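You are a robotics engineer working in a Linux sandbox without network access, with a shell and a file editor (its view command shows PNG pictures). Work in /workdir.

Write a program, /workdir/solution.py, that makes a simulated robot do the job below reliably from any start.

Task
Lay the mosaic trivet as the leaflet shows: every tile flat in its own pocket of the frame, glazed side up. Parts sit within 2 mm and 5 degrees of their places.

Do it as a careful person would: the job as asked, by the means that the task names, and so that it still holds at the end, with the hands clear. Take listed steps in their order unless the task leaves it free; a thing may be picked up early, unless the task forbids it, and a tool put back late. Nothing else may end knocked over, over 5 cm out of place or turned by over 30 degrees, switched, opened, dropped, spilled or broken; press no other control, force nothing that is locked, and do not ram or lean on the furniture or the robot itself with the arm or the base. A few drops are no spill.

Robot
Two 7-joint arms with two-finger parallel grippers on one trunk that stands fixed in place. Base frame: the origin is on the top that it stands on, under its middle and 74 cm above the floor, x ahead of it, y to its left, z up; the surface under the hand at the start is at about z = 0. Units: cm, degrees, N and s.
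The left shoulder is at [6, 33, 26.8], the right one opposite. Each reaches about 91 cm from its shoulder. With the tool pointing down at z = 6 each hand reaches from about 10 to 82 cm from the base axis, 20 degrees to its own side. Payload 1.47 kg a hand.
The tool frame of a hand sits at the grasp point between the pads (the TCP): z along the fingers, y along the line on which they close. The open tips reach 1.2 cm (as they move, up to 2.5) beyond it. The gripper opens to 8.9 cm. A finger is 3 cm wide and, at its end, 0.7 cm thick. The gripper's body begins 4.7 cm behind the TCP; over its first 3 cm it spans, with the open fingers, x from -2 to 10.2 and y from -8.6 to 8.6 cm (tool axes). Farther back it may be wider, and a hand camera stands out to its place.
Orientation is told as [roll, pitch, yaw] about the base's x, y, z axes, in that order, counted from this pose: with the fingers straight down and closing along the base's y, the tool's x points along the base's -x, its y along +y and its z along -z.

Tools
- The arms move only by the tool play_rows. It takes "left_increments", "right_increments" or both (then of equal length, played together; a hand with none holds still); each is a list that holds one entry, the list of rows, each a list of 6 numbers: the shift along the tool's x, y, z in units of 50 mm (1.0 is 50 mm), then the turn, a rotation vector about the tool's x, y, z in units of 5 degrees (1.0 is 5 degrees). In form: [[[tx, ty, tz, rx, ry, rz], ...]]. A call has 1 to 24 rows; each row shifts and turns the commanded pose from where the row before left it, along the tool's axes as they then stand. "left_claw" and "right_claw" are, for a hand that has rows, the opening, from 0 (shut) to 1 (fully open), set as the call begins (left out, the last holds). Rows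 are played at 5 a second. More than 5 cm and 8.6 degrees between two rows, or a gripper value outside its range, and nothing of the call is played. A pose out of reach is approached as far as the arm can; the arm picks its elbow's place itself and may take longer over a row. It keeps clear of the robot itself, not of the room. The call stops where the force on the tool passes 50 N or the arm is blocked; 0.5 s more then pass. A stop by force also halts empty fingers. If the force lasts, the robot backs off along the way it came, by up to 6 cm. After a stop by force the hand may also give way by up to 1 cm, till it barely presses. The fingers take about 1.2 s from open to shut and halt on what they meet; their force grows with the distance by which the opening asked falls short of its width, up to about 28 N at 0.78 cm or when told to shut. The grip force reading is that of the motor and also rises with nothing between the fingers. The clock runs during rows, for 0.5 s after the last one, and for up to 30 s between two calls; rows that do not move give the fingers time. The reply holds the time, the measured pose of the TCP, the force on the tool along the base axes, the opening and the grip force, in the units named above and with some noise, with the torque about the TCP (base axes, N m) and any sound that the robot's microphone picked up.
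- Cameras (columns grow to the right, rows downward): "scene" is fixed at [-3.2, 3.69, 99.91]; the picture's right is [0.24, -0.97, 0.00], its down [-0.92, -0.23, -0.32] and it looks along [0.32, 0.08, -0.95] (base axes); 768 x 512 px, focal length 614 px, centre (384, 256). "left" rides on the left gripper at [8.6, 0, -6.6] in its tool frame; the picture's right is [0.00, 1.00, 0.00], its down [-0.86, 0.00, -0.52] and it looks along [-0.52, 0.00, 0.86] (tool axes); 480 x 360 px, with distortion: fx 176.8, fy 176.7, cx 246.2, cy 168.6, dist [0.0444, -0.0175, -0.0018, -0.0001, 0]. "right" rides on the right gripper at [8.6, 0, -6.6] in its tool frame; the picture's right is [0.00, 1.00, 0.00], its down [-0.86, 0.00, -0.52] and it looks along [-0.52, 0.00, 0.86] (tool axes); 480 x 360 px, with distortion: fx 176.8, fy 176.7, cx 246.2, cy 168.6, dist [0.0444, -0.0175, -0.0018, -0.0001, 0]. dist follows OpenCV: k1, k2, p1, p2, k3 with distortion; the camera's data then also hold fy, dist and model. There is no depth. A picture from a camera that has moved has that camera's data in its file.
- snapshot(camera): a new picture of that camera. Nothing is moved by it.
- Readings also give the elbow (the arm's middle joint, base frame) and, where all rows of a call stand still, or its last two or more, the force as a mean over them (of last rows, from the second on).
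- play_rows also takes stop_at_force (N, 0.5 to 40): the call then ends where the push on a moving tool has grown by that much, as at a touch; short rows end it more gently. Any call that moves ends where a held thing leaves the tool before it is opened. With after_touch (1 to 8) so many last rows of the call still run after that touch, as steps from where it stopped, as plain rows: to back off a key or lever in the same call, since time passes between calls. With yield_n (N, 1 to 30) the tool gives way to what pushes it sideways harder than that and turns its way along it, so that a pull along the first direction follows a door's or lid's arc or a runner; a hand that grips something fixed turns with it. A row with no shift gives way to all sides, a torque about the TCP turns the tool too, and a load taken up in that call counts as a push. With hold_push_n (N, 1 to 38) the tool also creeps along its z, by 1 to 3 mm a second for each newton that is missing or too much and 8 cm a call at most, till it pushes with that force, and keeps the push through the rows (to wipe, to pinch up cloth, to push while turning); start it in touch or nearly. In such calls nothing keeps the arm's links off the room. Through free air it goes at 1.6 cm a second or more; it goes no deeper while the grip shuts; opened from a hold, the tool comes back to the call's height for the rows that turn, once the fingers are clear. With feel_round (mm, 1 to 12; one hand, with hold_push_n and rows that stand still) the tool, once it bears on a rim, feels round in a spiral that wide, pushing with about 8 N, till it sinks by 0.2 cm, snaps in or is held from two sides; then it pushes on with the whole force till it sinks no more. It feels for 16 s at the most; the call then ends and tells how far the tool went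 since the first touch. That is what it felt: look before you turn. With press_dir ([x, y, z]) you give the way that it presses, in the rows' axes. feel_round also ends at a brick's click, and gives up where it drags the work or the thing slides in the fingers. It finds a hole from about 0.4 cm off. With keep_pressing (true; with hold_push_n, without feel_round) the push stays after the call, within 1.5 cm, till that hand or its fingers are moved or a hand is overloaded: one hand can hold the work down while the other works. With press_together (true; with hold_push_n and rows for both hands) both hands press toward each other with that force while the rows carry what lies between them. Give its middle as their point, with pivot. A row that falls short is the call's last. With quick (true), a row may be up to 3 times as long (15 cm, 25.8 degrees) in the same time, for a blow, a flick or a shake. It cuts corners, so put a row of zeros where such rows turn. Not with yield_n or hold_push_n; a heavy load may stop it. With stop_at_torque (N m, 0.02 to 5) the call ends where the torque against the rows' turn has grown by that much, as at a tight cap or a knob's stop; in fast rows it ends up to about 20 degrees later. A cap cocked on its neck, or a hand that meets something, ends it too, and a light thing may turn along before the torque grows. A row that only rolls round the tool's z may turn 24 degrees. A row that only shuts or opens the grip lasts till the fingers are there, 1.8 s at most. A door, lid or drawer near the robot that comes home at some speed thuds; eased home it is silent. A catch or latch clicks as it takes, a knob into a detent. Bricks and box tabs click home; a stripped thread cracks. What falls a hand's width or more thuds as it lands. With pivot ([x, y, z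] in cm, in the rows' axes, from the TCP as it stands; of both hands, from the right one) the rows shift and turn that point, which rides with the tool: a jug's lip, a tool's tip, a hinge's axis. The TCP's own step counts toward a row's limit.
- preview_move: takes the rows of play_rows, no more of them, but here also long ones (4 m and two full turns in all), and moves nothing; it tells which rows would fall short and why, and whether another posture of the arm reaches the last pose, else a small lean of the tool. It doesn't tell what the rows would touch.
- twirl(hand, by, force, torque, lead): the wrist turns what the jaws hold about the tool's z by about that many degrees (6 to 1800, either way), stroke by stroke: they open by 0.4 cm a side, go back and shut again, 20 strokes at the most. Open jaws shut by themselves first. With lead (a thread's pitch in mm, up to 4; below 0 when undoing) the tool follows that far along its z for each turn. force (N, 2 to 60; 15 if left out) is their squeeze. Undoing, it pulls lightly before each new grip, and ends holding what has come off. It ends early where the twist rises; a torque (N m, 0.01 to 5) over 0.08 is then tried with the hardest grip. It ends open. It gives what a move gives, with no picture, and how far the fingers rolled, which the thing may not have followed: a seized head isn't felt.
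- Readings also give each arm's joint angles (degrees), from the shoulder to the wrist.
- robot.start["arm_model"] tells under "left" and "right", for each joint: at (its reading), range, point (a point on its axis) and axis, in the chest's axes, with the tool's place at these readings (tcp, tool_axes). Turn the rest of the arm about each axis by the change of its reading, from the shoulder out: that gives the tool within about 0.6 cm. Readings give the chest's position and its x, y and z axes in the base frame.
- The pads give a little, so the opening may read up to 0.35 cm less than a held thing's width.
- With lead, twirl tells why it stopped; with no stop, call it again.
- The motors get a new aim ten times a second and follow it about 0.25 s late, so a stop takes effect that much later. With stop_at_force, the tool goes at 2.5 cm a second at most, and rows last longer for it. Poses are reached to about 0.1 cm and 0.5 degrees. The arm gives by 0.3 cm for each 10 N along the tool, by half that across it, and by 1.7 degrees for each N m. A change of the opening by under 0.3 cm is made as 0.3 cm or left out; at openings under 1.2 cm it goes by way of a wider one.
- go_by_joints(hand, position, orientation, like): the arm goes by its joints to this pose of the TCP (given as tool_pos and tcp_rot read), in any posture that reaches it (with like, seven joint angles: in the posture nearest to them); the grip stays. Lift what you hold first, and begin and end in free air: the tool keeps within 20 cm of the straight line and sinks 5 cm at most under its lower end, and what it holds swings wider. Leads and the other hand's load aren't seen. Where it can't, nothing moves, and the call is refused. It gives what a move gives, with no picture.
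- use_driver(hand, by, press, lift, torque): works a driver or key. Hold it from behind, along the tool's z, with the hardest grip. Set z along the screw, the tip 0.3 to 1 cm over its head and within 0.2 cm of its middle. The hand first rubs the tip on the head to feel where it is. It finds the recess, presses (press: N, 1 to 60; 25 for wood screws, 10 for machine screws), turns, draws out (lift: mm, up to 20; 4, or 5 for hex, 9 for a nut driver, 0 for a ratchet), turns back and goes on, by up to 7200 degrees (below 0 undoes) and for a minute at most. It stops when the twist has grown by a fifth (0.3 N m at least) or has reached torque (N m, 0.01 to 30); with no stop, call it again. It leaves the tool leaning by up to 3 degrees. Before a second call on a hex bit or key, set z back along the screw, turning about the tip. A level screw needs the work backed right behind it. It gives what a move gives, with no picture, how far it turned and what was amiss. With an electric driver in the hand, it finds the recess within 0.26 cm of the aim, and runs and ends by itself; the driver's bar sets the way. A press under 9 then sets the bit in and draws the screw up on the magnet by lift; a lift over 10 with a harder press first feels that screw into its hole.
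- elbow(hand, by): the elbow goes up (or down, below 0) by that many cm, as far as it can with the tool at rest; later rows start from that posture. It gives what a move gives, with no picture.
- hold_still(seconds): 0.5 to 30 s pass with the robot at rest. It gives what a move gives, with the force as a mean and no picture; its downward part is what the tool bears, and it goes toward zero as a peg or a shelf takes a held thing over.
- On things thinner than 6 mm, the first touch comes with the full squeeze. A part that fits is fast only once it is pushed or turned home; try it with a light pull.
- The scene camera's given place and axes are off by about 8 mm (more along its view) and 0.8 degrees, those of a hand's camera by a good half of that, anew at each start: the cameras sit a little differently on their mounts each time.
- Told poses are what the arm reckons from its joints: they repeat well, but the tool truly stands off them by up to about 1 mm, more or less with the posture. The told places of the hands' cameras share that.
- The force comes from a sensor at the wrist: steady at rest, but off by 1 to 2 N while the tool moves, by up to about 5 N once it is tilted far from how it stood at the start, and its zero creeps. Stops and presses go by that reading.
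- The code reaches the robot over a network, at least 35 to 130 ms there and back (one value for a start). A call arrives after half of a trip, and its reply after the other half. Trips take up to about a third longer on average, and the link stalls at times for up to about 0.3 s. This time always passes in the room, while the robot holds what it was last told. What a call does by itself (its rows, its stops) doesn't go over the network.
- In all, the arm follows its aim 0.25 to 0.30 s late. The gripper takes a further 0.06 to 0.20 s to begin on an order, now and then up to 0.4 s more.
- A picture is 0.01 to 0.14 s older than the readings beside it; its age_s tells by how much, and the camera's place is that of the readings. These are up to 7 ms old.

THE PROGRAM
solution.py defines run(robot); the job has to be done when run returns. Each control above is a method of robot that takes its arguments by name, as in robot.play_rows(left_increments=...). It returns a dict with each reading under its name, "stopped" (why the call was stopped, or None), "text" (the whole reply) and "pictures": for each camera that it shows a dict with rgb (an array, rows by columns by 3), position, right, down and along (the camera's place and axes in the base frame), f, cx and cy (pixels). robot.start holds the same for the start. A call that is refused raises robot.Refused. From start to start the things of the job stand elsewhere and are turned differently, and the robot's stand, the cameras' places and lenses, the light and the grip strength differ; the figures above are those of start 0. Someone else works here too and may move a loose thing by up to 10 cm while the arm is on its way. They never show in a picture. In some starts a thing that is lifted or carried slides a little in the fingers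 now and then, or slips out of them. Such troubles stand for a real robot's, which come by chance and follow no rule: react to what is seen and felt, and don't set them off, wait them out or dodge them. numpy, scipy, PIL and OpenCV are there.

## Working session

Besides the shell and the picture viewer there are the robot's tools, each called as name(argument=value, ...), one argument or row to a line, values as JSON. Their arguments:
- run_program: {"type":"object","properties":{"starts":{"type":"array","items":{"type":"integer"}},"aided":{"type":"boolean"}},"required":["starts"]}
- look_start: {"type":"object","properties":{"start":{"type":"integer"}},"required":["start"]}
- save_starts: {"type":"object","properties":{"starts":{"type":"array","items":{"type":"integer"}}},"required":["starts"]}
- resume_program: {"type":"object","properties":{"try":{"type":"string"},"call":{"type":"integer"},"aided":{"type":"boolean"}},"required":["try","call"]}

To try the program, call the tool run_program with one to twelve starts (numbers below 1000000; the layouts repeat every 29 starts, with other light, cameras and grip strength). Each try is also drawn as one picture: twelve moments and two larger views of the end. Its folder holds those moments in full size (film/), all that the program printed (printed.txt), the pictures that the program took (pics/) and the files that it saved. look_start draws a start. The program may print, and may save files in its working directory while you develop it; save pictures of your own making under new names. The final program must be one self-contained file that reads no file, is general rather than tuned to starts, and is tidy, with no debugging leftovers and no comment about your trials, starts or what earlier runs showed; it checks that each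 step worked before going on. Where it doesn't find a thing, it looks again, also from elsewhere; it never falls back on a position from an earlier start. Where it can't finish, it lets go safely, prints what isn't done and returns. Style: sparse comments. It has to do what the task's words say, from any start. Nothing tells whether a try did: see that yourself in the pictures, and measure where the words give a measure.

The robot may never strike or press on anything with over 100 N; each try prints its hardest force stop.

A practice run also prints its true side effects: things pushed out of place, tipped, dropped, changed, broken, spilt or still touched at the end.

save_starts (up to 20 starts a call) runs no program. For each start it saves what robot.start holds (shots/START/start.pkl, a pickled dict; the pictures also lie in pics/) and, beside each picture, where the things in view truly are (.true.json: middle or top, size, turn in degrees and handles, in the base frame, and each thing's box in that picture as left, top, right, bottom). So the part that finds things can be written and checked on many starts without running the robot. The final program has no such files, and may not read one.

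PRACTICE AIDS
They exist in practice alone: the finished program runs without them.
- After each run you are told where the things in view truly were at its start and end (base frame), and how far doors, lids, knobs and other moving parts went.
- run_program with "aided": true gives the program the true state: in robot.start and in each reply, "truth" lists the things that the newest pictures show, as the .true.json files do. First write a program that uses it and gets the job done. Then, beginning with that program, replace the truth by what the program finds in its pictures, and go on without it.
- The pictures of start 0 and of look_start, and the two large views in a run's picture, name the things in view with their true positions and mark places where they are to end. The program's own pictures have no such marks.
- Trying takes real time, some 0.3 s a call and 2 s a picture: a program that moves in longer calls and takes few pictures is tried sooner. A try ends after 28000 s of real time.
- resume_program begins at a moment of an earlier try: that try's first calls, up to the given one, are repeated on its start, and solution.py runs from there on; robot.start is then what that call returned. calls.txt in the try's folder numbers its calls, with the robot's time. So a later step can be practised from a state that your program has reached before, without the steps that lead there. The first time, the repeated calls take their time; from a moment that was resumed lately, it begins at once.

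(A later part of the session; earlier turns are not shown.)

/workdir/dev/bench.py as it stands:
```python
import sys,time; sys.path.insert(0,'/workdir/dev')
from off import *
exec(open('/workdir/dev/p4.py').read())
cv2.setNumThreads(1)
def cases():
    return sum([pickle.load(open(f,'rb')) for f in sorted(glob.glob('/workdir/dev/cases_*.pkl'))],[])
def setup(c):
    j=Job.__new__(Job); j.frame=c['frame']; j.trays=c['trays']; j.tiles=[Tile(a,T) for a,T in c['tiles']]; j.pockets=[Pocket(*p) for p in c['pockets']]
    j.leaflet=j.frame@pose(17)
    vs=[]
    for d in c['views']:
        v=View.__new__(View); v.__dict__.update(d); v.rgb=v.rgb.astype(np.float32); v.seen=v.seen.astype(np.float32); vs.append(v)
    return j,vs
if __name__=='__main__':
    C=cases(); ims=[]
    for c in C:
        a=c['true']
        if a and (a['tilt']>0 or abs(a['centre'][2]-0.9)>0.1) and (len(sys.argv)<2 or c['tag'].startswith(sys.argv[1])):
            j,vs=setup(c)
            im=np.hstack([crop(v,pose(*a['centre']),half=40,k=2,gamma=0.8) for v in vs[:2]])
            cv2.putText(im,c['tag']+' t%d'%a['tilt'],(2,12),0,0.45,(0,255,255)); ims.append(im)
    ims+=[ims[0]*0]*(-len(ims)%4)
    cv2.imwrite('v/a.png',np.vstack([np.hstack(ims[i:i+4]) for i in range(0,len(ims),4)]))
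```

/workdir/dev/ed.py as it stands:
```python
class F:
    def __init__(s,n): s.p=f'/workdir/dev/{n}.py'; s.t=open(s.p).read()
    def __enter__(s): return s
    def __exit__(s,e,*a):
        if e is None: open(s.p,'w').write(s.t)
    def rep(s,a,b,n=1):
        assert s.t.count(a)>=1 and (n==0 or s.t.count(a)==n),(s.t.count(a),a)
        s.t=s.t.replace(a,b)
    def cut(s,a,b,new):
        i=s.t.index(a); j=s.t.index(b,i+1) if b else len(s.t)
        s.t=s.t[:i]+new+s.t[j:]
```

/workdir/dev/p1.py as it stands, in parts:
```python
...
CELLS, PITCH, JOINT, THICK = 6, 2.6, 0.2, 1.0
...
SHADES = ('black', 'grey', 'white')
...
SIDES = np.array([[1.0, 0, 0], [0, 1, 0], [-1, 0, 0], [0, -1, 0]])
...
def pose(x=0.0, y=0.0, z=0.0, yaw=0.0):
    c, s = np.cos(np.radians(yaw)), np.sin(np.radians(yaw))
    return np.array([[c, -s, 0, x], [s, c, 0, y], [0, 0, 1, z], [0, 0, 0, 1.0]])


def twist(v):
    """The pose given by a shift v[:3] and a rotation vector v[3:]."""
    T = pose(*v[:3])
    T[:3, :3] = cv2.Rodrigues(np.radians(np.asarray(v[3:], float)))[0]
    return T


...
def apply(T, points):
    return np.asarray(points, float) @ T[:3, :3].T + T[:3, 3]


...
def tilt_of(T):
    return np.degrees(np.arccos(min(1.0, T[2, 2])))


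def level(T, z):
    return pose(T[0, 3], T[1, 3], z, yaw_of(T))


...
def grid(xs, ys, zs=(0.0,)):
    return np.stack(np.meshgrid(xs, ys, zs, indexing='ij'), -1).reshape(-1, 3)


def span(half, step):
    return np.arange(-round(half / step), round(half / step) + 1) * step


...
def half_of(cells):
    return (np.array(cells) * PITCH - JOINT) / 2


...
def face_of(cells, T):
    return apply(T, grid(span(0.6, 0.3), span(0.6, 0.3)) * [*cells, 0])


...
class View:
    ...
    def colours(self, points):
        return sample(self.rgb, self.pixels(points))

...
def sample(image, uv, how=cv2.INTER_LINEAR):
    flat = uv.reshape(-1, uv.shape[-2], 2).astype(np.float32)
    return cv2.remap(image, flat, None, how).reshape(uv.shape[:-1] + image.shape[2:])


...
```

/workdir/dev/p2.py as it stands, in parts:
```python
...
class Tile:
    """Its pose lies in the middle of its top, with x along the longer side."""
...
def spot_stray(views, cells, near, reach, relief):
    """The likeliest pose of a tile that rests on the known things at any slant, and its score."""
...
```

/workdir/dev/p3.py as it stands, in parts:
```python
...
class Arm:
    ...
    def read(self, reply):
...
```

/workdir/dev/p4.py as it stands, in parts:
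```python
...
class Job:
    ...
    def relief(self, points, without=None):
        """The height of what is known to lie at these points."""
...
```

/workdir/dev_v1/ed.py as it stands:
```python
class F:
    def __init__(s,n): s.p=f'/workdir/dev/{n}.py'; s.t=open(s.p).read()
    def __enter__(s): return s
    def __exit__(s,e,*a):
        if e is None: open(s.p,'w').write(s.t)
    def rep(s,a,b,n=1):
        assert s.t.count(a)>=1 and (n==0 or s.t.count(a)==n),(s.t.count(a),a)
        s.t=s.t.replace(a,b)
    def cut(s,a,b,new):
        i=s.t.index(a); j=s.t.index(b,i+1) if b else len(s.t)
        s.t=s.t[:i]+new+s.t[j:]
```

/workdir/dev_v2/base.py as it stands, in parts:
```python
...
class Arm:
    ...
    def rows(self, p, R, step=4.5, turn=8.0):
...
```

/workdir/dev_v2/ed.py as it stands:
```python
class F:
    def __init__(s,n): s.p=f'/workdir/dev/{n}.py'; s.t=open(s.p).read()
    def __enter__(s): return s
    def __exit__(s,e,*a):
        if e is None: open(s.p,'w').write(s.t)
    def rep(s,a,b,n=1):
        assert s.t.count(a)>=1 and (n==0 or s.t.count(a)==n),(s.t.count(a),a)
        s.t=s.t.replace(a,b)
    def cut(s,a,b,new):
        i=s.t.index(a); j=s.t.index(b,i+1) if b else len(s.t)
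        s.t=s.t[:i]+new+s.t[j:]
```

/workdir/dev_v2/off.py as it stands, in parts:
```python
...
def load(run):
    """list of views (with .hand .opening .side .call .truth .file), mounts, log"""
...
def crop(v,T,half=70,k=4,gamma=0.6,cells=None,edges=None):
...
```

View /workdir/v/a.png

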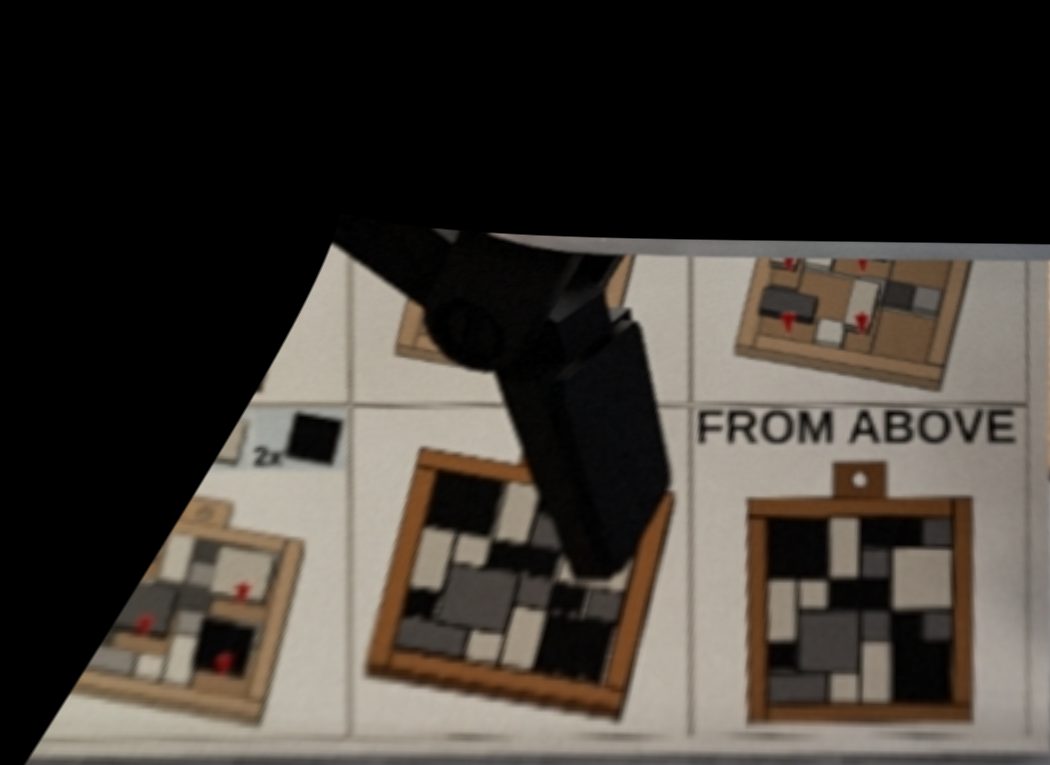

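```bash
cd /workdir && cp -r dev/p?.py /tmp/ && mkdir -p dev_v3 && cp dev/p?.py dev_v3/ && cat > dev/s2.py <<'E'
def spot_face(views, half, depth, hue, near, reach, relief, count=200000):
    """The likeliest pose of a box's upper face, as it rests on the known things at any slant, and its score."""
    random = np.random.default_rng(0)
    xs = span(reach + 6, 0.1)
    ground = relief(grid(xs, xs) + [*near, 0]).reshape(len(xs), -1).T.astype(np.float32)
    outward = np.repeat(SIDES, 3, 0)
    border = (outward + np.cross([0, 0, 1], outward) * np.tile([-0.65, 0, 0.65], 4)[:, None]) * [*half, 0]
    sole = grid(span(0.9, 0.45), span(0.9, 0.45), (-1,)) * [*half, depth]
    eyes = np.array([view.camera[:3, 3] for view in views])

    def placed(guesses):
        turns = Rotation.from_rotvec(guesses[:, 3:] * [1, 1, 0], degrees=True)
        turns = (turns * Rotation.from_rotvec(guesses[:, 3:] * [0, 0, 1], degrees=True)).inv().as_matrix()
        feet = sole @ turns
        below = sample(ground, (feet[..., :2] + guesses[:, None, :2] - xs[0]) * 10)
        return turns, guesses[:, :3] + [*near, 0] + np.outer((below - feet[..., 2]).max(1), [0, 0, 1])

    def rate(guesses, margin):
        turns, middles = placed(guesses)
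        edge, out = border @ turns + middles[:, None], outward @ turns
        within = np.concatenate([edge - min(margin, half[1] * 0.7) * out, (edge[:, ::3] + 2 * middles[:, None]) / 3], 1)
        score = 0
        for view in views:
            # Where a side shows, the outline runs along its lower edge.
            shown = ((view.camera[:3, 3] - edge) * out).sum(2, keepdims=True) > 0
            outline = edge - shown * depth * turns[:, None, 2]
            slant = margin * (out - shown * turns[:, None, 2])
            own, inner, outer = (np.sqrt(view.colours(p) / view.cast + 4) for p in (within, outline - slant, outline + slant))
            mean = own.mean(1, keepdims=True)
            contrast = np.linalg.norm(outer - inner, axis=2)
            rough = np.linalg.norm(own - mean, axis=2)
            tint = np.maximum(np.ptp(mean / hue, axis=2) / (mean / hue).max(2) - TINT, 0)
            score += (contrast / (contrast + 1)).mean(1) - (rough / (rough + 2)).mean(1) - 4 * tint[:, 0]
        return score / len(views) - 0.5 * guesses[:, 2] ** 2 - 3 * np.minimum(guesses[:, 2] + 0.3, 0) ** 2

    guesses = random.uniform(-1, 1, (count, 6)) * [reach, reach, 0, 1, 1, 90]
    guesses[:, 3:5] *= random.choice([0, 15, 30, 60] if depth == THICK else [0, 10, 30], (count, 1))
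    scores = np.concatenate([rate(part, 0.45) for part in np.split(guesses, 200)])
    for keep, margin in ((400, 0.35), (150, 0.25), (50, 0.2), (20, 0.15), (10, 0.15), (5, 0.15)):
        broods = guesses[np.argsort(-scores)[:keep], None] + margin * (
            random.normal(size=(keep, 150, 6)) * np.linspace(0, 1, 150)[:, None] * [1, 1, 1, 25, 25, 25])
        rates = np.array([rate(brood, margin) for brood in broods])
        guesses, scores = broods[np.arange(keep), rates.argmax(1)], rates.max(1)
    (turn,), (middle,) = placed(guesses[[scores.argmax()]])
    T = pose(*middle)
    T[:3, :3] = turn.T
    return T, scores.max()

TINT=0.06
def cast_of(view):
    tone = np.log(view.rgb[(view.rgb.min(2) > 50) & (view.rgb.max(2) < 235)])
    chroma, cast = tone - tone.mean(1, keepdims=True), np.zeros((1, 3))
    for within in (0.25, 0.18, 0.12, 0.08):
        cast = np.median(np.r_[cast, chroma[np.linalg.norm(chroma - cast, axis=1) < within]], 0, keepdims=True)
    return np.exp(cast[0])
E
cat > dev/b2.py <<'E'
from bench import *
exec(open('/workdir/dev/s2.py').read())
from multiprocessing import Pool
BEIGE=np.sqrt([1.27,1,0.77])
def one(c):
    j,vs=setup(c); t=time.time()
    for v in vs: v.cast=cast_of(v)
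    h=half_of(c['cells']); out=[]
    for half,depth,hue in ((h,THICK,1),((h[0],.5),2*h[1],1),(h,THICK,BEIGE)):
        T,s=spot_face(vs,half,depth,hue,c['P'][:2,3],7,j.relief)
        e=np.linalg.norm(apply(T,(0,0,-depth/2))-c['true']['centre']) if c['true'] else -1
        out.append('%.2f e%.1f t%d'%(s,e,tilt_of(T)))
    a=c['true']
    return '%s %s %s | %s'%(c['tag'],a and a['name'][:-5], a and (a['tilt'],round(abs(c['P'][:2,3]-a['centre'][:2]).max())),' | '.join(out)),time.time()-t
if __name__=='__main__':
    C=[c for c in cases() if len(sys.argv)<2 or any(c['tag'].startswith(a) for a in sys.argv[1:])]
    with Pool(2) as p: R=p.map(one,C,1)
    open('/workdir/v/b2.txt','w').write('\n'.join(r[0] for r in R)+'\n'); print(np.mean([r[1] for r in R]))
E
python - <<'E'
import sys; sys.path.insert(0,'/workdir/dev')
from bench import *
exec(open('/workdir/dev/s2.py').read())
c=[c for c in cases() if c['tag']=='21/47:120'][0]; j,vs=setup(c)
for v in vs:
    col=v.colours(face_of((1,1),pose(22.6,-1,1))).mean(0); k=cast_of(v); print(col,k,col/k/(col/k)[1])
E
cd dev && time OMP_NUM_THREADS=1 python b2.py 21 && cat ../v/b2.txt
```

```text
[169.373 137.924 104.235] [1.069 0.971 0.963] [1.115 1.    0.762]
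[180.617 145.495 109.34 ] [1.067 0.972 0.965] [1.132 1.    0.757]
[161.499 128.61   95.179] [1.065 0.973 0.966] [1.148 1.    0.745]
[174.983 142.479 107.976] [1.065 0.972 0.966] [1.121 1.    0.763]
20.262525733636352
21/42:101 small grey (0, 3) | 0.43 e6.6 t51 | 0.44 e6.7 t21 | 0.06 e3.2 t54
21/42:200 None None | 0.78 e-1.0 t2 | 0.46 e-1.0 t64 | 0.33 e-1.0 t86
21/42:214 None None | 0.76 e-1.0 t0 | 0.48 e-1.0 t63 | 0.29 e-1.0 t59
21/42:340 small white (0, 0) | 0.67 e0.1 t15 | 0.50 e7.9 t52 | 0.22 e8.8 t65
21/42:628 oblong white (12, 3) | 0.69 e0.1 t13 | 0.50 e0.3 t54 | 0.21 e6.1 t6
21/42:644 oblong white (0, 0) | 0.80 e0.0 t1 | 0.42 e7.2 t34 | 0.23 e0.0 t1
21/42:746 oblong white (0, 3) | 0.66 e0.1 t3 | 0.42 e4.9 t65 | 0.08 e0.1 t1
21/42:804 oblong white (0, 1) | 0.65 e0.1 t20 | 0.36 e8.9 t19 | 0.17 e8.1 t61
21/42:1130 oblong white (40, 2) | 0.57 e0.1 t45 | 0.76 e0.1 t43 | 0.16 e4.8 t44
21/42:1154 oblong white (0, 0) | 0.71 e0.1 t1 | 0.37 e8.8 t23 | 0.13 e0.0 t1
21/42:1284 large grey (15, 1) | 0.61 e0.1 t15 | 0.33 e2.3 t67 | 0.05 e7.9 t63
21/42:1304 large grey (0, 2) | 0.66 e0.1 t0 | 0.30 e3.5 t46 | 0.06 e7.9 t41
21/42:1367 large black (15, 1) | 0.50 e0.2 t14 | 0.31 e6.6 t35 | 0.11 e0.9 t3
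21/42:1385 large black (0, 1) | 0.58 e0.1 t2 | 0.40 e10.1 t34 | 0.05 e8.0 t42
21/43:80 None None | 0.12 e-1.0 t48 | 0.28 e-1.0 t30 | 0.13 e-1.0 t8
21/43:114 None None | 0.27 e-1.0 t11 | 0.33 e-1.0 t68 | -0.29 e-1.0 t82
21/43:151 small grey (90, 4) | 0.45 e11.7 t37 | 0.61 e0.7 t37 | 0.28 e1.1 t63
21/43:313 small grey (90, 6) | 0.28 e0.4 t66 | 0.75 e0.2 t16 | 0.22 e1.5 t78
21/44:93 None None | 0.33 e-1.0 t19 | 0.46 e-1.0 t48 | 0.50 e-1.0 t9
21/44:114 None None | 0.55 e-1.0 t0 | 0.45 e-1.0 t25 | -0.24 e-1.0 t0
21/44:176 small white (44, 1) | 0.45 e0.4 t63 | 0.60 e0.1 t35 | 0.25 e5.6 t96
21/44:195 small white (0, 0) | 0.82 e0.1 t0 | 0.52 e5.6 t27 | 0.34 e0.1 t0
21/44:432 oblong black (11, 2) | 0.57 e0.2 t12 | 0.32 e0.8 t54 | 0.09 e8.9 t51
21/44:452 oblong black (0, 0) | 0.54 e0.2 t0 | 0.27 e0.4 t53 | -0.21 e0.3 t0
21/44:650 large black (20, 1) | 0.50 e0.2 t21 | 0.42 e11.1 t23 | 0.08 e7.2 t6
21/44:666 large black (0, 0) | 0.52 e0.2 t0 | 0.34 e6.6 t43 | 0.02 e7.8 t48
21/44:725 large grey (0, 0) | 0.49 e0.0 t0 | 0.32 e6.8 t44 | -0.09 e0.0 t0
21/44:773 large grey (8, 0) | 0.70 e0.1 t9 | 0.34 e5.9 t35 | 0.11 e0.1 t9
21/44:790 large grey (0, 0) | 0.72 e0.1 t1 | 0.29 e7.6 t48 | 0.12 e0.1 t0
21/44:818 large grey (14, 1) | 0.62 e0.1 t14 | 0.33 e5.6 t37 | 0.01 e0.0 t14
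21/44:837 large grey (0, 0) | 0.70 e0.1 t0 | 0.37 e9.2 t27 | 0.09 e0.1 t0
21/45:182 small grey (90, 2) | 0.44 e4.5 t68 | 0.65 e0.0 t2 | 0.33 e9.3 t89
21/45:221 None None | 0.21 e-1.0 t0 | 0.43 e-1.0 t68 | 0.13 e-1.0 t14
21/45:256 None None | 0.45 e-1.0 t42 | 0.63 e-1.0 t9 | -0.14 e-1.0 t73
21/46:81 small black (37, 1) | 0.49 e6.1 t36 | 0.52 e6.3 t32 | 0.33 e4.0 t90
21/46:160 None None | 0.60 e-1.0 t12 | 0.49 e-1.0 t52 | 0.30 e-1.0 t4
21/46:180 None None | 0.73 e-1.0 t1 | 0.44 e-1.0 t26 | 0.11 e-1.0 t1
21/46:302 small grey (0, 3) | 0.75 e0.1 t2 | 0.47 e7.1 t51 | 0.31 e9.3 t1
21/46:317 small grey (0, 3) | 0.72 e0.0 t3 | 0.52 e1.2 t51 | 0.29 e4.4 t61
21/46:342 small grey (0, 0) | 0.60 e0.1 t2 | 0.50 e7.6 t19 | -0.04 e0.1 t0
21/46:427 small black (34, 0) | 0.49 e6.2 t38 | 0.48 e6.5 t29 | 0.39 e0.1 t37
21/46:456 small black (33, 0) | 0.54 e6.2 t59 | 0.57 e6.3 t4 | 0.37 e0.1 t34
21/46:478 small black (0, 0) | 0.61 e0.1 t1 | 0.51 e7.2 t17 | -0.08 e0.2 t0
21/46:536 oblong white (0, 2) | 0.61 e0.0 t2 | 0.36 e5.4 t26 | 0.25 e7.3 t60
21/46:691 oblong black (27, 2) | 0.33 e0.2 t27 | 0.28 e11.0 t19 | 0.37 e0.1 t29
21/46:730 oblong black (27, 1) | 0.35 e0.1 t30 | 0.32 e0.8 t35 | 0.36 e0.3 t10
21/47:120 small grey (180, 2) | 0.32 e2.0 t38 | 0.46 e9.4 t49 | 0.59 e0.6 t6
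21/47:152 None None | 0.34 e-1.0 t98 | 0.43 e-1.0 t60 | 0.14 e-1.0 t12
21/47:184 None None | 0.52 e-1.0 t22 | 0.56 e-1.0 t58 | -0.04 e-1.0 t29
real	8m26.734s
user	16m22.332s
sys	0m0.585s
```

```bash
cd /workdir && cat > dev/s2.py <<'E'
BACK_HUE = (1.13, 1.0, 0.76)
SHADE_LIGHT = dict(zip(SHADES, (50, 140, 215)))


def colour_cast(rgb):
    """The hue that colourless things have in a picture."""
    tone = np.log(rgb[(rgb.min(2) > 50) & (rgb.max(2) < 235)])
    chroma, cast = tone - tone.mean(1, keepdims=True), np.zeros(3)
    for within in (0.25, 0.18, 0.12, 0.08):
        cast = np.median([cast, *chroma[np.linalg.norm(chroma - cast, axis=1) < within]], 0)
    return np.exp(cast)


class StraySearch:
    def __init__(self, views, tile, reach, relief):
        self.half, self.light = np.float32([*half_of(tile.cells), THICK / 2]), SHADE_LIGHT[tile.shade]
        self.origin, self.border, self.reach = level(tile.pose, 0)[:3, 3], reach + 7, reach
        xs = span(self.border, 0.1)
        floor = grid(xs, xs).reshape(len(xs), -1, 3).swapaxes(0, 1) + self.origin
        self.ground = np.float32(relief(floor.reshape(-1, 3)).reshape(len(xs), -1))
        self.sights = [(np.float32(view.camera[:3, 3] - self.origin),
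                        np.float32(np.sqrt(view.colours(floor) / colour_cast(view.rgb) + 4))) for view in views]

    def placed(self, guesses):
        turns = Rotation.from_euler('xyz', guesses[:, 3:], degrees=True).inv().as_matrix().astype(np.float32)
        skin = np.float32(grid(span(0.9, 0.45), span(0.9, 0.45), (-1, 1)) * self.half) @ turns
        below = sample(self.ground, (skin[..., :2] + guesses[:, None, :2] + self.border) * 10)
        return turns, np.float32(guesses[:, :3] + np.outer((below - skin[..., 2]).max(1), [0, 0, 1]))[:, None]

    def rate(self, guesses, margin, parts=False):
        turns, middles = self.placed(guesses)
        inner = np.maximum(self.half - margin, 0.2)
        rim = np.array([np.roll((t, s, -s), k) for k in range(3) for s in (-1, 1) for t in (-0.6, 0, 0.6)])
        nudge = margin * np.trunc(rim)
        faces = [np.where(np.arange(3) == k, self.half, np.roll((0, u, v), k) * inner)
                 for k in range(3) for u, v in ((0, 0), (-1, -1), (-1, 1), (1, -1), (1, 1))]
        model = np.float32(np.r_[rim * self.half - nudge, rim * self.half + nudge, faces])
        scores = 0
        for eye, image in self.sights:
            ray = (eye - middles) @ turns.swapaxes(1, 2)
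            points = model * np.sign(ray) @ turns + middles - eye
            tones = sample(image, (eye[:2] - points[..., :2] * eye[2] / points[..., 2:] + self.border) * 10)
            step = np.linalg.norm(tones[:, :18] - tones[:, 18:36], axis=2)
            outline = (step / (step + K[0])) @ np.repeat(self.half, 6) / (6 * self.half.sum())
            own = tones[:, 36:].reshape(-1, 3, 5, 3)
            mean = own.mean(2)
            rough = np.linalg.norm(own - mean[:, :, None], axis=3).mean(2)
            area = np.maximum(abs(ray[:, 0]) / self.half - 1, 0) ** K[1]
            area /= area.sum(1, keepdims=True)
            dim = np.maximum(abs(np.log((area * mean.mean(2)).sum(1) ** 2 / self.light)) - 0.5, 0)
            tint, back = (np.maximum(np.ptp(m, axis=-1) - K[2], 0) for m in (mean, mean[:, 2] / np.sqrt(BACK_HUE)))
            back = back * 12 / mean[:, 2, 1] + np.maximum(0, 8 - mean[:, 2, 1]) - tint[:, 2] - K[5] / K[4] * dim
            flaws = (area * (K[3] * rough / (rough + 2) + K[4] * tint)).sum(1) + K[5] * dim
            scores = scores + (outline - flaws)[:, None] - (ray[:, 0, 2:] * [-1, 1] > 0) * (K[4] * area[:, 2] * back)[:, None]
            if parts: print(outline, area, rough, tint, back, dim)
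        return scores / len(self.sights) - np.maximum(0.7 * guesses[:, 2:3], -guesses[:, 2:3]) ** 2

    def best(self, count=300000, only=None):
        random = np.random.default_rng(0)
        guesses = random.uniform(-1, 1, (count, 6)) * [self.reach, self.reach, 0, 1, 1, 90]
        guesses[:, 3:5] *= random.choice([(0, 0), (20, 20), (50, 25), (100, 10)], count)
        if only is not None: guesses = only(guesses)
        scores = np.concatenate([self.rate(part, 0.45).max(1) for part in np.array_split(guesses, len(guesses) // 1000 + 1)])
        for keep, margin in ((400, 0.35), (150, 0.25), (50, 0.2), (20, 0.15), (10, 0.15), (5, 0.15)):
            broods = guesses[np.argsort(-scores)[:keep], None] + margin * (
                random.normal(size=(keep, 150, 6)) * np.linspace(0, 1, 150)[:, None] * [1, 1, 1, 25, 25, 25])
            rates = np.array([self.rate(brood, margin).max(1) for brood in broods])
            guesses, scores = broods[np.arange(keep), rates.argmax(1)], rates.max(1)
        guess = guesses[[scores.argmax()]]
        self.guess = guess
        (turn,), ((middle,),) = self.placed(guess)
        T = pose(*middle + self.origin) @ twist([0, 0, 0, *Rotation.from_matrix(turn.T).as_rotvec(degrees=True)])
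        return T @ twist([0, 0, 0, 180 * self.rate(guess, 0.2).argmax(), 0, 0]) @ pose(z=THICK / 2), scores.max()

K = [0.8, 0.5, 0.5, 1.0, 0.3, 0.4]
E
cat > dev/b2.py <<'E'
from bench import *
exec(open('/workdir/dev/s2.py').read())
from multiprocessing import Pool
def one(c):
    j,vs=setup(c); t=time.time(); a=c['true']
    S=StraySearch(vs,Tile(c['cells'],c['P'],a['name'].split()[1]),7,j.relief); out=[]; res=[]
    d=np.array(a['centre'][:2])-S.origin[:2]
    for only in (None,lambda g:g[np.linalg.norm(g[:,:2]-d,axis=1)>2*half_of(c['cells']).mean()+1]):
        T,s=S.best(200000,only)
        e=np.linalg.norm(apply(T,(0,0,-.5))-a['centre'])
        out.append('%.2f e%.1f t%d'%(s,e,tilt_of(T))); res.append((T,s,S.guess))
    return '%s %s %s | %s'%(c['tag'],a['name'][0]+a['name'].split()[1][0], a['tilt'],' | '.join(out)),time.time()-t,c['tag'],res
if __name__=='__main__':
    C=[c for c in cases() if c['true'] and (len(sys.argv)<2 or any(c['tag'].startswith(a) for a in sys.argv[1:])) and (c['true']['tilt']>0 or abs(c['true']['centre'][2]-0.9)>0.1)]
    with Pool(2) as p: R=p.map(one,C,1)
    pickle.dump(R,open('/workdir/v/b2.pkl','wb'))
    open('/workdir/v/b2.txt','w').write('\n'.join(r[0] for r in R)+'\n'); print(np.mean([r[1] for r in R]))
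E
cd dev && time OMP_NUM_THREADS=1 python b2.py 21 && cat ../v/b2.txt
```

```text
15.413972626561703
21/42:101 sg 0 | 0.46 e6.8 t69 | 0.46 e6.8 t69
21/42:628 ow 12 | 0.47 e0.1 t15 | 0.21 e6.1 t171
21/42:746 ow 0 | 0.55 e0.2 t2 | 0.36 e7.3 t0
21/42:1130 ow 40 | 0.62 e0.1 t47 | 0.24 e6.4 t44
21/42:1284 lg 15 | 0.48 e0.1 t14 | 0.07 e6.5 t60
21/42:1367 lb 15 | 0.25 e0.1 t18 | 0.12 e6.1 t86
21/43:151 sg 90 | 0.42 e11.8 t56 | 0.42 e11.8 t56
21/43:313 sg 90 | 0.52 e0.1 t93 | 0.01 e3.7 t170
21/44:176 sw 44 | 0.42 e7.9 t3 | 0.42 e7.9 t4
21/44:432 ob 11 | 0.39 e0.2 t13 | 0.27 e6.3 t79
21/44:650 lb 20 | 0.30 e0.2 t23 | 0.16 e5.8 t92
21/44:773 lg 8 | 0.61 e0.1 t8 | 0.18 e7.4 t41
21/44:818 lg 14 | 0.42 e0.1 t12 | 0.17 e6.9 t81
21/45:182 sg 90 | 0.42 e0.3 t75 | 0.41 e5.7 t12
21/46:81 sb 37 | 0.26 e3.6 t69 | 0.26 e3.9 t71
21/46:302 sg 0 | 0.43 e10.6 t61 | 0.45 e8.0 t60
21/46:317 sg 0 | 0.43 e0.0 t1 | 0.19 e8.3 t177
21/46:427 sb 34 | 0.48 e0.1 t39 | 0.29 e3.5 t66
21/46:456 sb 33 | 0.53 e0.1 t39 | 0.26 e3.6 t66
21/46:536 ow 0 | 0.39 e0.1 t0 | 0.31 e7.1 t58
21/46:691 ob 27 | 0.22 e0.2 t146 | 0.07 e4.7 t173
21/46:730 ob 27 | 0.32 e1.7 t18 | 0.13 e5.9 t165
21/47:120 sg 180 | 0.43 e0.6 t179 | 0.26 e4.2 t78
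real	3m5.019s
user	5m49.167s
sys	0m1.473s
```

```bash
cd /workdir && cat > dev/b2v.py <<'E'
from bench import *
R={r[2]:r[3] for r in pickle.load(open('/workdir/v/b2.pkl','rb'))}
C={c['tag']:c for c in cases()}; rows=[]
for a in sys.argv[1:]:
    tag,k=(a.split('#')+['0'])[:2]; c=C[tag]; j,vs=setup(c); T=R[tag][int(k)][0]
    ims=[crop(v,T,half=36,k=2,gamma=0.8,cells=c['cells']) for v in vs]; ims+=[ims[0]*0]*(4-len(ims))
    im=np.hstack(ims); cv2.putText(im,a,(2,12),0,0.45,(0,255,255)); rows.append(im)
rows+=[rows[0]*0]*(len(rows)%2)
cv2.imwrite('/workdir/v/a.png',np.vstack([np.hstack(rows[i:i+2]) for i in range(0,len(rows),2)]))
E
cd dev; python b2v.py 21/42:101 21/42:746#1 21/43:151 21/44:176 21/45:182#1 21/46:81 21/46:302 21/46:536#1 21/46:691 21/46:730
```

```text
(no output)
```

View /workdir/v/a.png

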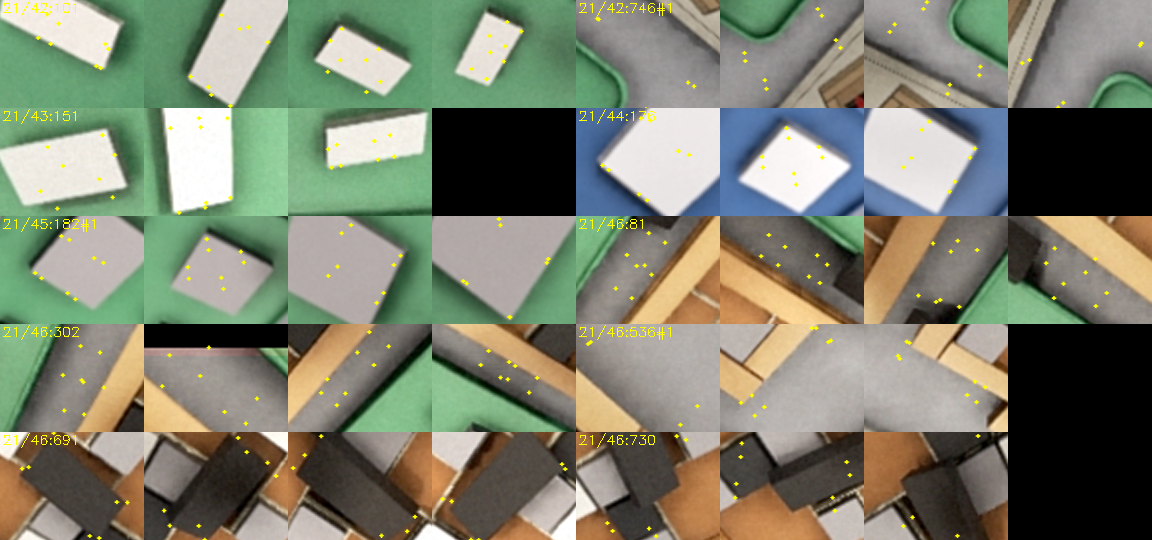

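```bash
cd /workdir && python - <<'E'
import sys; sys.path.insert(0,'dev')
from ed import F
with F('s2') as f:
    f.cut("        self.sights = [(","    def placed","""        regions = ndimage.label(cv2.dilate(self.ground, None) == cv2.erode(self.ground, None))[0].astype(np.float32)
        self.sights = []
        for view in views:
            eye = np.float32(view.camera[:3, 3] - self.origin)
            tones = np.float32(np.sqrt(view.colours(floor + self.origin) / colour_cast(view.rgb) + 4))
            shown, novelty = np.zeros((2, *regions.shape), np.float32)
            for z in np.unique(self.ground):
                uv = self.pixels(floor + (eye - floor) * z / eye[2])
                shown = np.where(sample(self.ground, uv) > z - 0.01, sample(regions, uv, cv2.INTER_NEAREST), shown)
            for region in np.unique(shown):
                own = tones[shown == region]
                novelty[shown == region] = np.linalg.norm(own - np.median(own, 0), axis=1)
            self.sights.append((eye, np.dstack([tones, np.minimum(novelty / K[7], 1)])))

    def pixels(self, points):
        return (points[..., :2] + self.border) * 10

""")
    f.rep(".swapaxes(0, 1) + self.origin",".swapaxes(0, 1)")
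    f.rep("relief(floor.reshape(-1, 3))","relief(floor.reshape(-1, 3) + self.origin)")
    f.rep("(skin[..., :2] + guesses[:, None, :2] + self.border) * 10","self.pixels(skin + guesses[:, None, :3])")
    f.rep("tones = sample(image, (eye[:2] - points[..., :2] * eye[2] / points[..., 2:] + self.border) * 10)",
          "tones, novelty = np.split(sample(image, self.pixels(eye - points * eye[2] / points[..., 2:])), [3], 2)")
    f.rep("+ K[4] * tint)).sum(1)","+ K[4] * tint + K[6] * (1 - novelty[:, 36:].reshape(-1, 3, 5).mean(2)))).sum(1)")
    f.rep("np.maximum(0, 8 - mean[:, 2, 1])","np.maximum(0, 7.5 + 2 * abs(turns[:, 2, 2]) - mean[:, 2, 1])")
    f.rep("K = [0.8, 0.5, 0.5, 1.0, 0.3, 0.4]","K = [1.0, 0.7, 0.5, 0.7, 0.3, 0.4, 0.35, 2.5]")
E
cd dev && time OMP_NUM_THREADS=1 python b2.py && cat ../v/b2.txt
```

```text
14.560233564087838
18/12:338 ow 23 | 0.45 e0.1 t24 | 0.30 e6.8 t45
18/2:102 sg 11 | 0.36 e8.2 t58 | 0.36 e7.1 t67
18/2:126 sg 11 | 0.37 e8.6 t56 | 0.36 e8.5 t55
18/2:351 ow 0 | 0.57 e0.0 t1 | 0.25 e8.6 t59
18/21:446 lb 15 | 0.35 e0.2 t13 | 0.12 e9.1 t42
18/28:574 lw 9 | 0.76 e0.1 t10 | 0.21 e6.6 t74
18/3:165 sg 0 | 0.39 e0.7 t42 | 0.27 e7.4 t175
18/3:189 sg 0 | 0.44 e0.2 t12 | 0.29 e2.7 t26
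20/18:696 lb 0 | 0.29 e0.2 t1 | 0.18 e5.4 t174
20/39:284 ow 6 | 0.48 e0.1 t6 | 0.24 e4.7 t62
21/42:101 sg 0 | 0.34 e1.0 t48 | 0.24 e9.4 t78
21/42:628 ow 12 | 0.53 e0.1 t15 | 0.19 e6.1 t171
21/42:746 ow 0 | 0.59 e0.1 t3 | 0.30 e11.0 t85
21/42:1130 ow 40 | 0.68 e0.1 t46 | 0.13 e6.4 t74
21/42:1284 lg 15 | 0.54 e0.1 t15 | 0.13 e5.7 t72
21/42:1367 lb 15 | 0.35 e0.1 t16 | 0.16 e6.0 t66
21/43:151 sg 90 | 0.34 e0.2 t77 | 0.28 e8.4 t79
21/43:313 sg 90 | 0.57 e0.1 t87 | 0.10 e3.7 t169
21/44:176 sw 44 | 0.50 e0.1 t56 | 0.22 e2.6 t69
21/44:432 ob 11 | 0.45 e0.2 t13 | 0.28 e6.1 t85
21/44:650 lb 20 | 0.41 e0.2 t21 | 0.14 e6.3 t78
21/44:773 lg 8 | 0.68 e0.1 t8 | 0.12 e7.5 t84
21/44:818 lg 14 | 0.51 e0.1 t14 | 0.10 e6.8 t81
21/45:182 sg 90 | 0.50 e0.0 t89 | 0.20 e3.3 t57
21/46:81 sb 37 | 0.35 e0.5 t33 | 0.21 e2.9 t49
21/46:302 sg 0 | 0.52 e0.1 t1 | 0.35 e10.6 t57
21/46:317 sg 0 | 0.52 e0.0 t1 | 0.17 e5.7 t96
21/46:427 sb 34 | 0.56 e0.1 t39 | 0.23 e3.5 t45
21/46:456 sb 33 | 0.59 e0.1 t42 | 0.26 e3.4 t28
21/46:536 ow 0 | 0.51 e0.1 t0 | 0.19 e4.9 t32
21/46:691 ob 27 | 0.15 e0.2 t32 | 0.08 e9.5 t125
21/46:730 ob 27 | 0.27 e0.2 t33 | 0.17 e6.0 t164
21/47:120 sg 180 | 0.52 e0.6 t179 | 0.17 e3.1 t77
real	4m12.183s
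user	7m55.159s
sys	0m1.807s
```

```bash
cd /workdir/dev; python b2v.py 18/2:102 18/2:126 18/3:165 18/3:189 21/42:101 21/46:302#1 18/12:338#1 21/42:746#1 21/43:151#1 21/44:432#1; python - <<'E'
from bench import *
for c in cases():
    if c['tag'] in ('18/2:102','18/2:126','18/3:165','18/3:189','21/42:101'):
        j,vs=setup(c); T,s=spot_stray(vs,c['cells'],c['P'][:2,3],7,j.relief); print(c['tag'],c['true']['centre'],c['P'][:2,3],T[:3,3],tilt_of(T),s,len(j.trays))
E
```

```text
18/2:102 [28.2, 13.7, 2.2] [28.26 13.43] [28.189 13.582  2.757] 14.383119096845098 0.5678436423081199 2
18/2:126 [28.1, 13.8, 2.2] [28.195 13.56 ] [28.147 13.755  2.812] 14.486836583712046 0.573499677082564 2
18/3:165 [35.9, 9.0, 0.5] [35.88 11.43] [35.901  8.876  1.026] 3.0540777896162146 0.635582688373864 2
18/3:189 [35.9, 9.0, 0.5] [35.729  8.743] [35.933  8.928  1.046] 3.065268558488373 0.6237992805917429 2
21/42:101 [36.2, 25.8, 0.5] [38.78 25.99] [36.166 26.02   1.381] 38.04844879524031 0.37262399792228185 2
```

View /workdir/v/a.png

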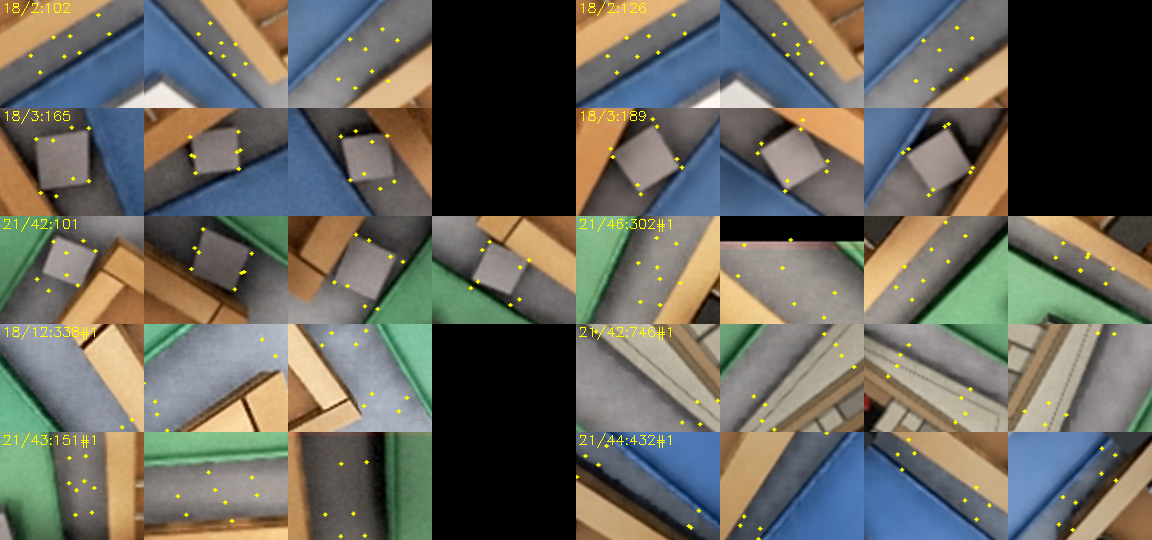

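```bash
cd /workdir && python - <<'E'
import sys; sys.path.insert(0,'dev')
from ed import F
with F('s2') as f:
    f.cut("        rim = np.array","        scores = 0","""        rim = np.array([np.roll((t, *s), k) for k in range(2) for s in ((1, -1), (-1, 1), (1, 1)) for t in (-0.6, 0, 0.6)])
        nudge = margin * np.repeat([(0, 1, -1), (1, 0, -1)], 9, 0)
        faces = [np.where(np.arange(3) == k, self.half, np.roll((0, u, v), k) * inner)
                 for k in range(3) for u, v in ((0, 0), (-1, -1), (-1, 1), (1, -1), (1, 1))]
        model = np.float32(np.r_[rim * self.half - nudge, rim * self.half + nudge, faces])
""")
    f.rep("""            outline = (step / (step + K[0])) @ np.repeat(self.half, 6) / (6 * self.half.sum())
""","""            edges = (step / (step + K[0])).reshape(-1, 2, 3, 3).mean(3)
            outline = K[8] * edges[..., :2].prod((1, 2)) ** 0.25 + K[9] * edges.mean((1, 2))
""")
    f.rep("return scores / len(self.sights) - ","return scores / len(self.sights) - K[10] * (abs(turns[..., 2]) @ self.half)[:, None] / self.half[1] - ")
    f.rep("K = [1.0, 0.7, 0.5, 0.7, 0.3, 0.4, 0.35, 2.5]","K = [1.0, 1, 0.5, 0.7, 0.3, 0.4, 0.2, 2.5, 0.8, 0.5, 0.1]\nK = eval(os.environ.get('K','K'))")
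E
cd dev && time OMP_NUM_THREADS=1 python b2.py && cat ../v/b2.txt
```

```text
18.810910506681964
18/12:338 ow 23 | 0.60 e0.2 t19 | 0.41 e10.0 t174
18/2:102 sg 11 | 0.56 e0.1 t9 | 0.53 e8.2 t58
18/2:126 sg 11 | 0.58 e0.1 t7 | 0.51 e7.8 t55
18/2:351 ow 0 | 0.85 e0.0 t0 | 0.31 e8.6 t59
18/21:446 lb 15 | 0.60 e0.2 t13 | 0.23 e8.8 t31
18/28:574 lw 9 | 1.00 e0.1 t9 | 0.21 e6.1 t137
18/3:165 sg 0 | 0.65 e0.1 t4 | 0.49 e7.3 t177
18/3:189 sg 0 | 0.71 e0.1 t3 | 0.36 e7.3 t176
20/18:696 lb 0 | 0.55 e0.2 t0 | 0.38 e5.6 t179
20/39:284 ow 6 | 0.75 e0.1 t5 | 0.42 e4.7 t61
21/42:101 sg 0 | 0.49 e0.8 t41 | 0.37 e10.1 t19
21/42:628 ow 12 | 0.75 e0.0 t13 | 0.39 e6.1 t172
21/42:746 ow 0 | 0.85 e0.1 t2 | 0.48 e11.1 t102
21/42:1130 ow 40 | 0.82 e0.1 t47 | 0.23 e5.0 t47
21/42:1284 lg 15 | 0.78 e0.0 t15 | 0.20 e6.2 t179
21/42:1367 lb 15 | 0.51 e0.1 t15 | 0.26 e5.8 t55
21/43:151 sg 90 | 0.47 e0.2 t74 | 0.37 e8.0 t78
21/43:313 sg 90 | 0.71 e0.2 t87 | 0.35 e3.7 t173
21/44:176 sw 44 | 0.60 e0.2 t52 | 0.33 e4.5 t76
21/44:432 ob 11 | 0.63 e0.2 t13 | 0.43 e6.3 t79
21/44:650 lb 20 | 0.58 e0.2 t22 | 0.30 e8.1 t0
21/44:773 lg 8 | 0.94 e0.1 t9 | 0.23 e7.4 t91
21/44:818 lg 14 | 0.75 e0.1 t14 | 0.10 e7.5 t4
21/45:182 sg 90 | 0.65 e0.0 t90 | 0.32 e3.3 t59
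21/46:81 sb 37 | 0.45 e0.5 t27 | 0.34 e8.6 t77
21/46:302 sg 0 | 0.82 e0.1 t1 | 0.50 e10.4 t56
21/46:317 sg 0 | 0.79 e0.0 t1 | 0.39 e8.2 t179
21/46:427 sb 34 | 0.70 e0.1 t37 | 0.35 e7.4 t77
21/46:456 sb 33 | 0.72 e0.1 t39 | 0.35 e3.3 t29
21/46:536 ow 0 | 0.80 e0.1 t0 | 0.34 e8.5 t178
21/46:691 ob 27 | 0.35 e0.2 t32 | 0.23 e5.6 t178
21/46:730 ob 27 | 0.44 e0.2 t33 | 0.39 e5.9 t176
21/47:120 sg 180 | 0.78 e0.6 t179 | 0.25 e4.5 t79
real	5m18.809s
user	10m11.960s
sys	0m2.438s
```

```bash
cd /workdir/dev; python b2v.py 18/12:338#1 18/3:165#1 20/18:696#1 21/42:628#1 21/43:313#1 21/46:317#1 21/46:730#1 21/42:746#1; time K="[1.0, 1, 0.5, 0.7, 0.3, 0.4, 0.0, 2.5, 1.0, 0.3, 0.15]" OMP_NUM_THREADS=1 python b2.py && cat ../v/b2.txt | paste - - 
```

```text
16.845356912323922
18/12:338 ow 23 | 0.55 e0.2 t19 | 0.47 e10.2 t177	18/2:102 sg 11 | 0.57 e0.1 t10 | 0.53 e8.2 t56
18/2:126 sg 11 | 0.60 e0.1 t6 | 0.52 e8.6 t55	18/2:351 ow 0 | 0.83 e0.0 t0 | 0.35 e4.8 t53
18/21:446 lb 15 | 0.67 e0.2 t13 | 0.47 e7.7 t0	18/28:574 lw 9 | 0.99 e0.1 t10 | 0.30 e6.4 t175
18/3:165 sg 0 | 0.67 e0.2 t6 | 0.56 e7.4 t176	18/3:189 sg 0 | 0.74 e0.1 t1 | 0.43 e7.1 t179
20/18:696 lb 0 | 0.59 e0.2 t0 | 0.42 e5.9 t179	20/39:284 ow 6 | 0.78 e0.1 t6 | 0.36 e7.7 t168
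21/42:101 sg 0 | 0.48 e0.9 t42 | 0.43 e9.7 t16	21/42:628 ow 12 | 0.73 e0.0 t13 | 0.45 e6.1 t173
21/42:746 ow 0 | 0.84 e0.1 t1 | 0.40 e10.8 t39	21/42:1130 ow 40 | 0.78 e0.1 t45 | 0.27 e5.0 t45
21/42:1284 lg 15 | 0.77 e0.0 t14 | 0.28 e6.3 t179	21/42:1367 lb 15 | 0.49 e0.1 t15 | 0.25 e6.0 t65
21/43:151 sg 90 | 0.43 e0.2 t77 | 0.36 e5.3 t53	21/43:313 sg 90 | 0.66 e0.2 t87 | 0.37 e3.7 t173
21/44:176 sw 44 | 0.57 e0.2 t52 | 0.30 e4.5 t75	21/44:432 ob 11 | 0.61 e0.2 t12 | 0.40 e6.4 t80
21/44:650 lb 20 | 0.56 e0.2 t22 | 0.37 e8.1 t1	21/44:773 lg 8 | 0.92 e0.1 t8 | 0.18 e7.8 t4
21/44:818 lg 14 | 0.74 e0.1 t12 | 0.18 e7.8 t0	21/45:182 sg 90 | 0.62 e0.0 t89 | 0.36 e8.2 t68
21/46:81 sb 37 | 0.44 e0.5 t6 | 0.31 e8.4 t77	21/46:302 sg 0 | 0.80 e0.1 t1 | 0.51 e7.9 t58
21/46:317 sg 0 | 0.76 e0.0 t1 | 0.47 e8.1 t179	21/46:427 sb 34 | 0.67 e0.1 t38 | 0.32 e3.5 t41
21/46:456 sb 33 | 0.69 e0.1 t35 | 0.31 e3.3 t24	21/46:536 ow 0 | 0.79 e0.1 t0 | 0.40 e8.5 t178
21/46:691 ob 27 | 0.39 e0.2 t32 | 0.29 e6.1 t179	21/46:730 ob 27 | 0.45 e0.1 t31 | 0.44 e5.9 t177
21/47:120 sg 180 | 0.77 e0.6 t179 | 0.28 e6.3 t77	
real	4m48.694s
user	9m8.480s
sys	0m2.192s
```

View /workdir/v/a.png

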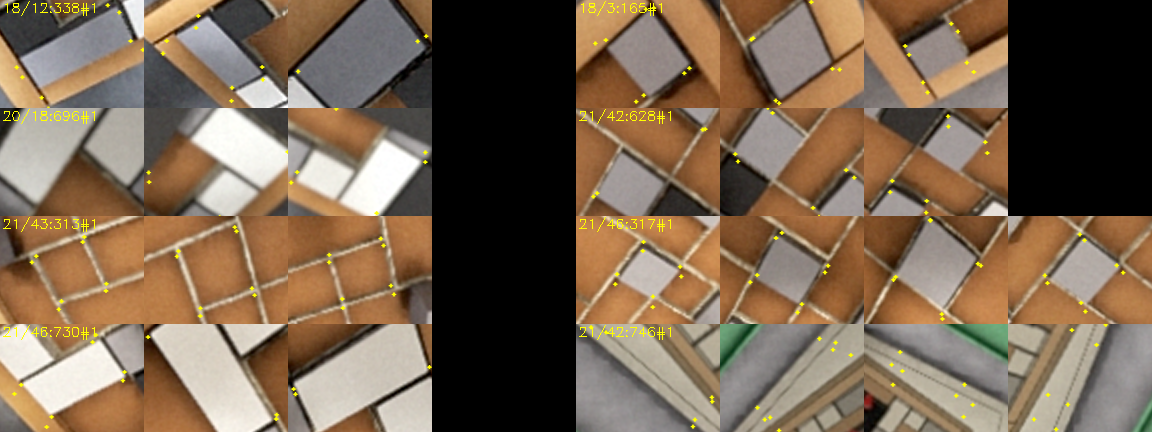

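```bash
cd /workdir/dev; python - <<'E'
from bench import *
exec(open('/workdir/dev/s2.py').read())
R={r[2]:r[3] for r in pickle.load(open('/workdir/v/b2.pkl','rb'))}
for c in cases():
    if c['tag'] in ('18/3:165','21/46:730','21/43:313'):
        j,vs=setup(c); a=c['true']
        S=StraySearch(vs,Tile(c['cells'],c['P'],a['name'].split()[1]),7,j.relief)
        T,s,g=R[c['tag']][1]; print(c['tag'],T[:3,3],g,[colour_cast(v.rgb) for v in vs]); print(S.rate(g,0.15,True))
E
```

```text
18/3:165 [41.088 13.654  2.45 ] [[ 5.238  2.231 -0.089 -0.764  3.406 -0.086]] [array([1.053, 0.985, 0.963]), array([1.047, 0.984, 0.972]), array([1.052, 0.984, 0.966])]
[0.95] [[0.018 0.101 0.881]] [[2.863 2.584 2.472]] [[1.033 0.376 1.964]] [-1.862] [0.]
[1.063] [[0.052 0.015 0.933]] [[0.82  1.866 1.415]] [[0.004 1.606 1.273]] [-1.273] [0.]
[0.907] [[0.207 0.    0.793]] [[0.872 1.824 1.431]] [[0.15  2.467 1.37 ]] [-1.37] [0.]
[[0.095 0.486]]
21/43:313 [30.739  8.837  1.603] [[  1.37    3.72   -0.028   0.094   6.861 -89.973]] [array([1.031, 0.997, 0.974]), array([1.029, 0.997, 0.976]), array([1.049, 1.003, 0.956])]
[1.02] [[0.061 0.066 0.873]] [[1.377 2.277 2.144]] [[1.623 2.595 2.632]] [-2.158] [0.]
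[1.063] [[0.06 0.   0.94]] [[2.484 2.177 2.842]] [[3.167 2.693 2.532]] [-2.147] [0.]
[1.011] [[0.    0.128 0.872]] [[1.075 1.803 1.987]] [[2.502 2.149 2.676]] [-1.94] [0.]
[[-0.213  0.347]]
21/46:730 [24.31  18.858  2.521] [[-5.179 -1.151 -0.012 -2.055  0.291  3.979]] [array([1.032, 1.   , 0.97 ]), array([1.052, 1.005, 0.951]), array([1.038, 1.   , 0.965])]
[0.851] [[0.065 0.08  0.855]] [[2.894 1.103 3.317]] [[0.051 1.959 1.909]] [-2.919] [0.757]
[1.124] [[0.    0.056 0.944]] [[2.252 2.889 5.986]] [[0.488 1.128 1.146]] [-1.266] [0.09]
[1.08] [[0.    0.077 0.923]] [[2.754 5.038 3.95 ]] [[1.84  0.391 1.961]] [-2.264] [0.255]
[[-0.193  0.385]]
```

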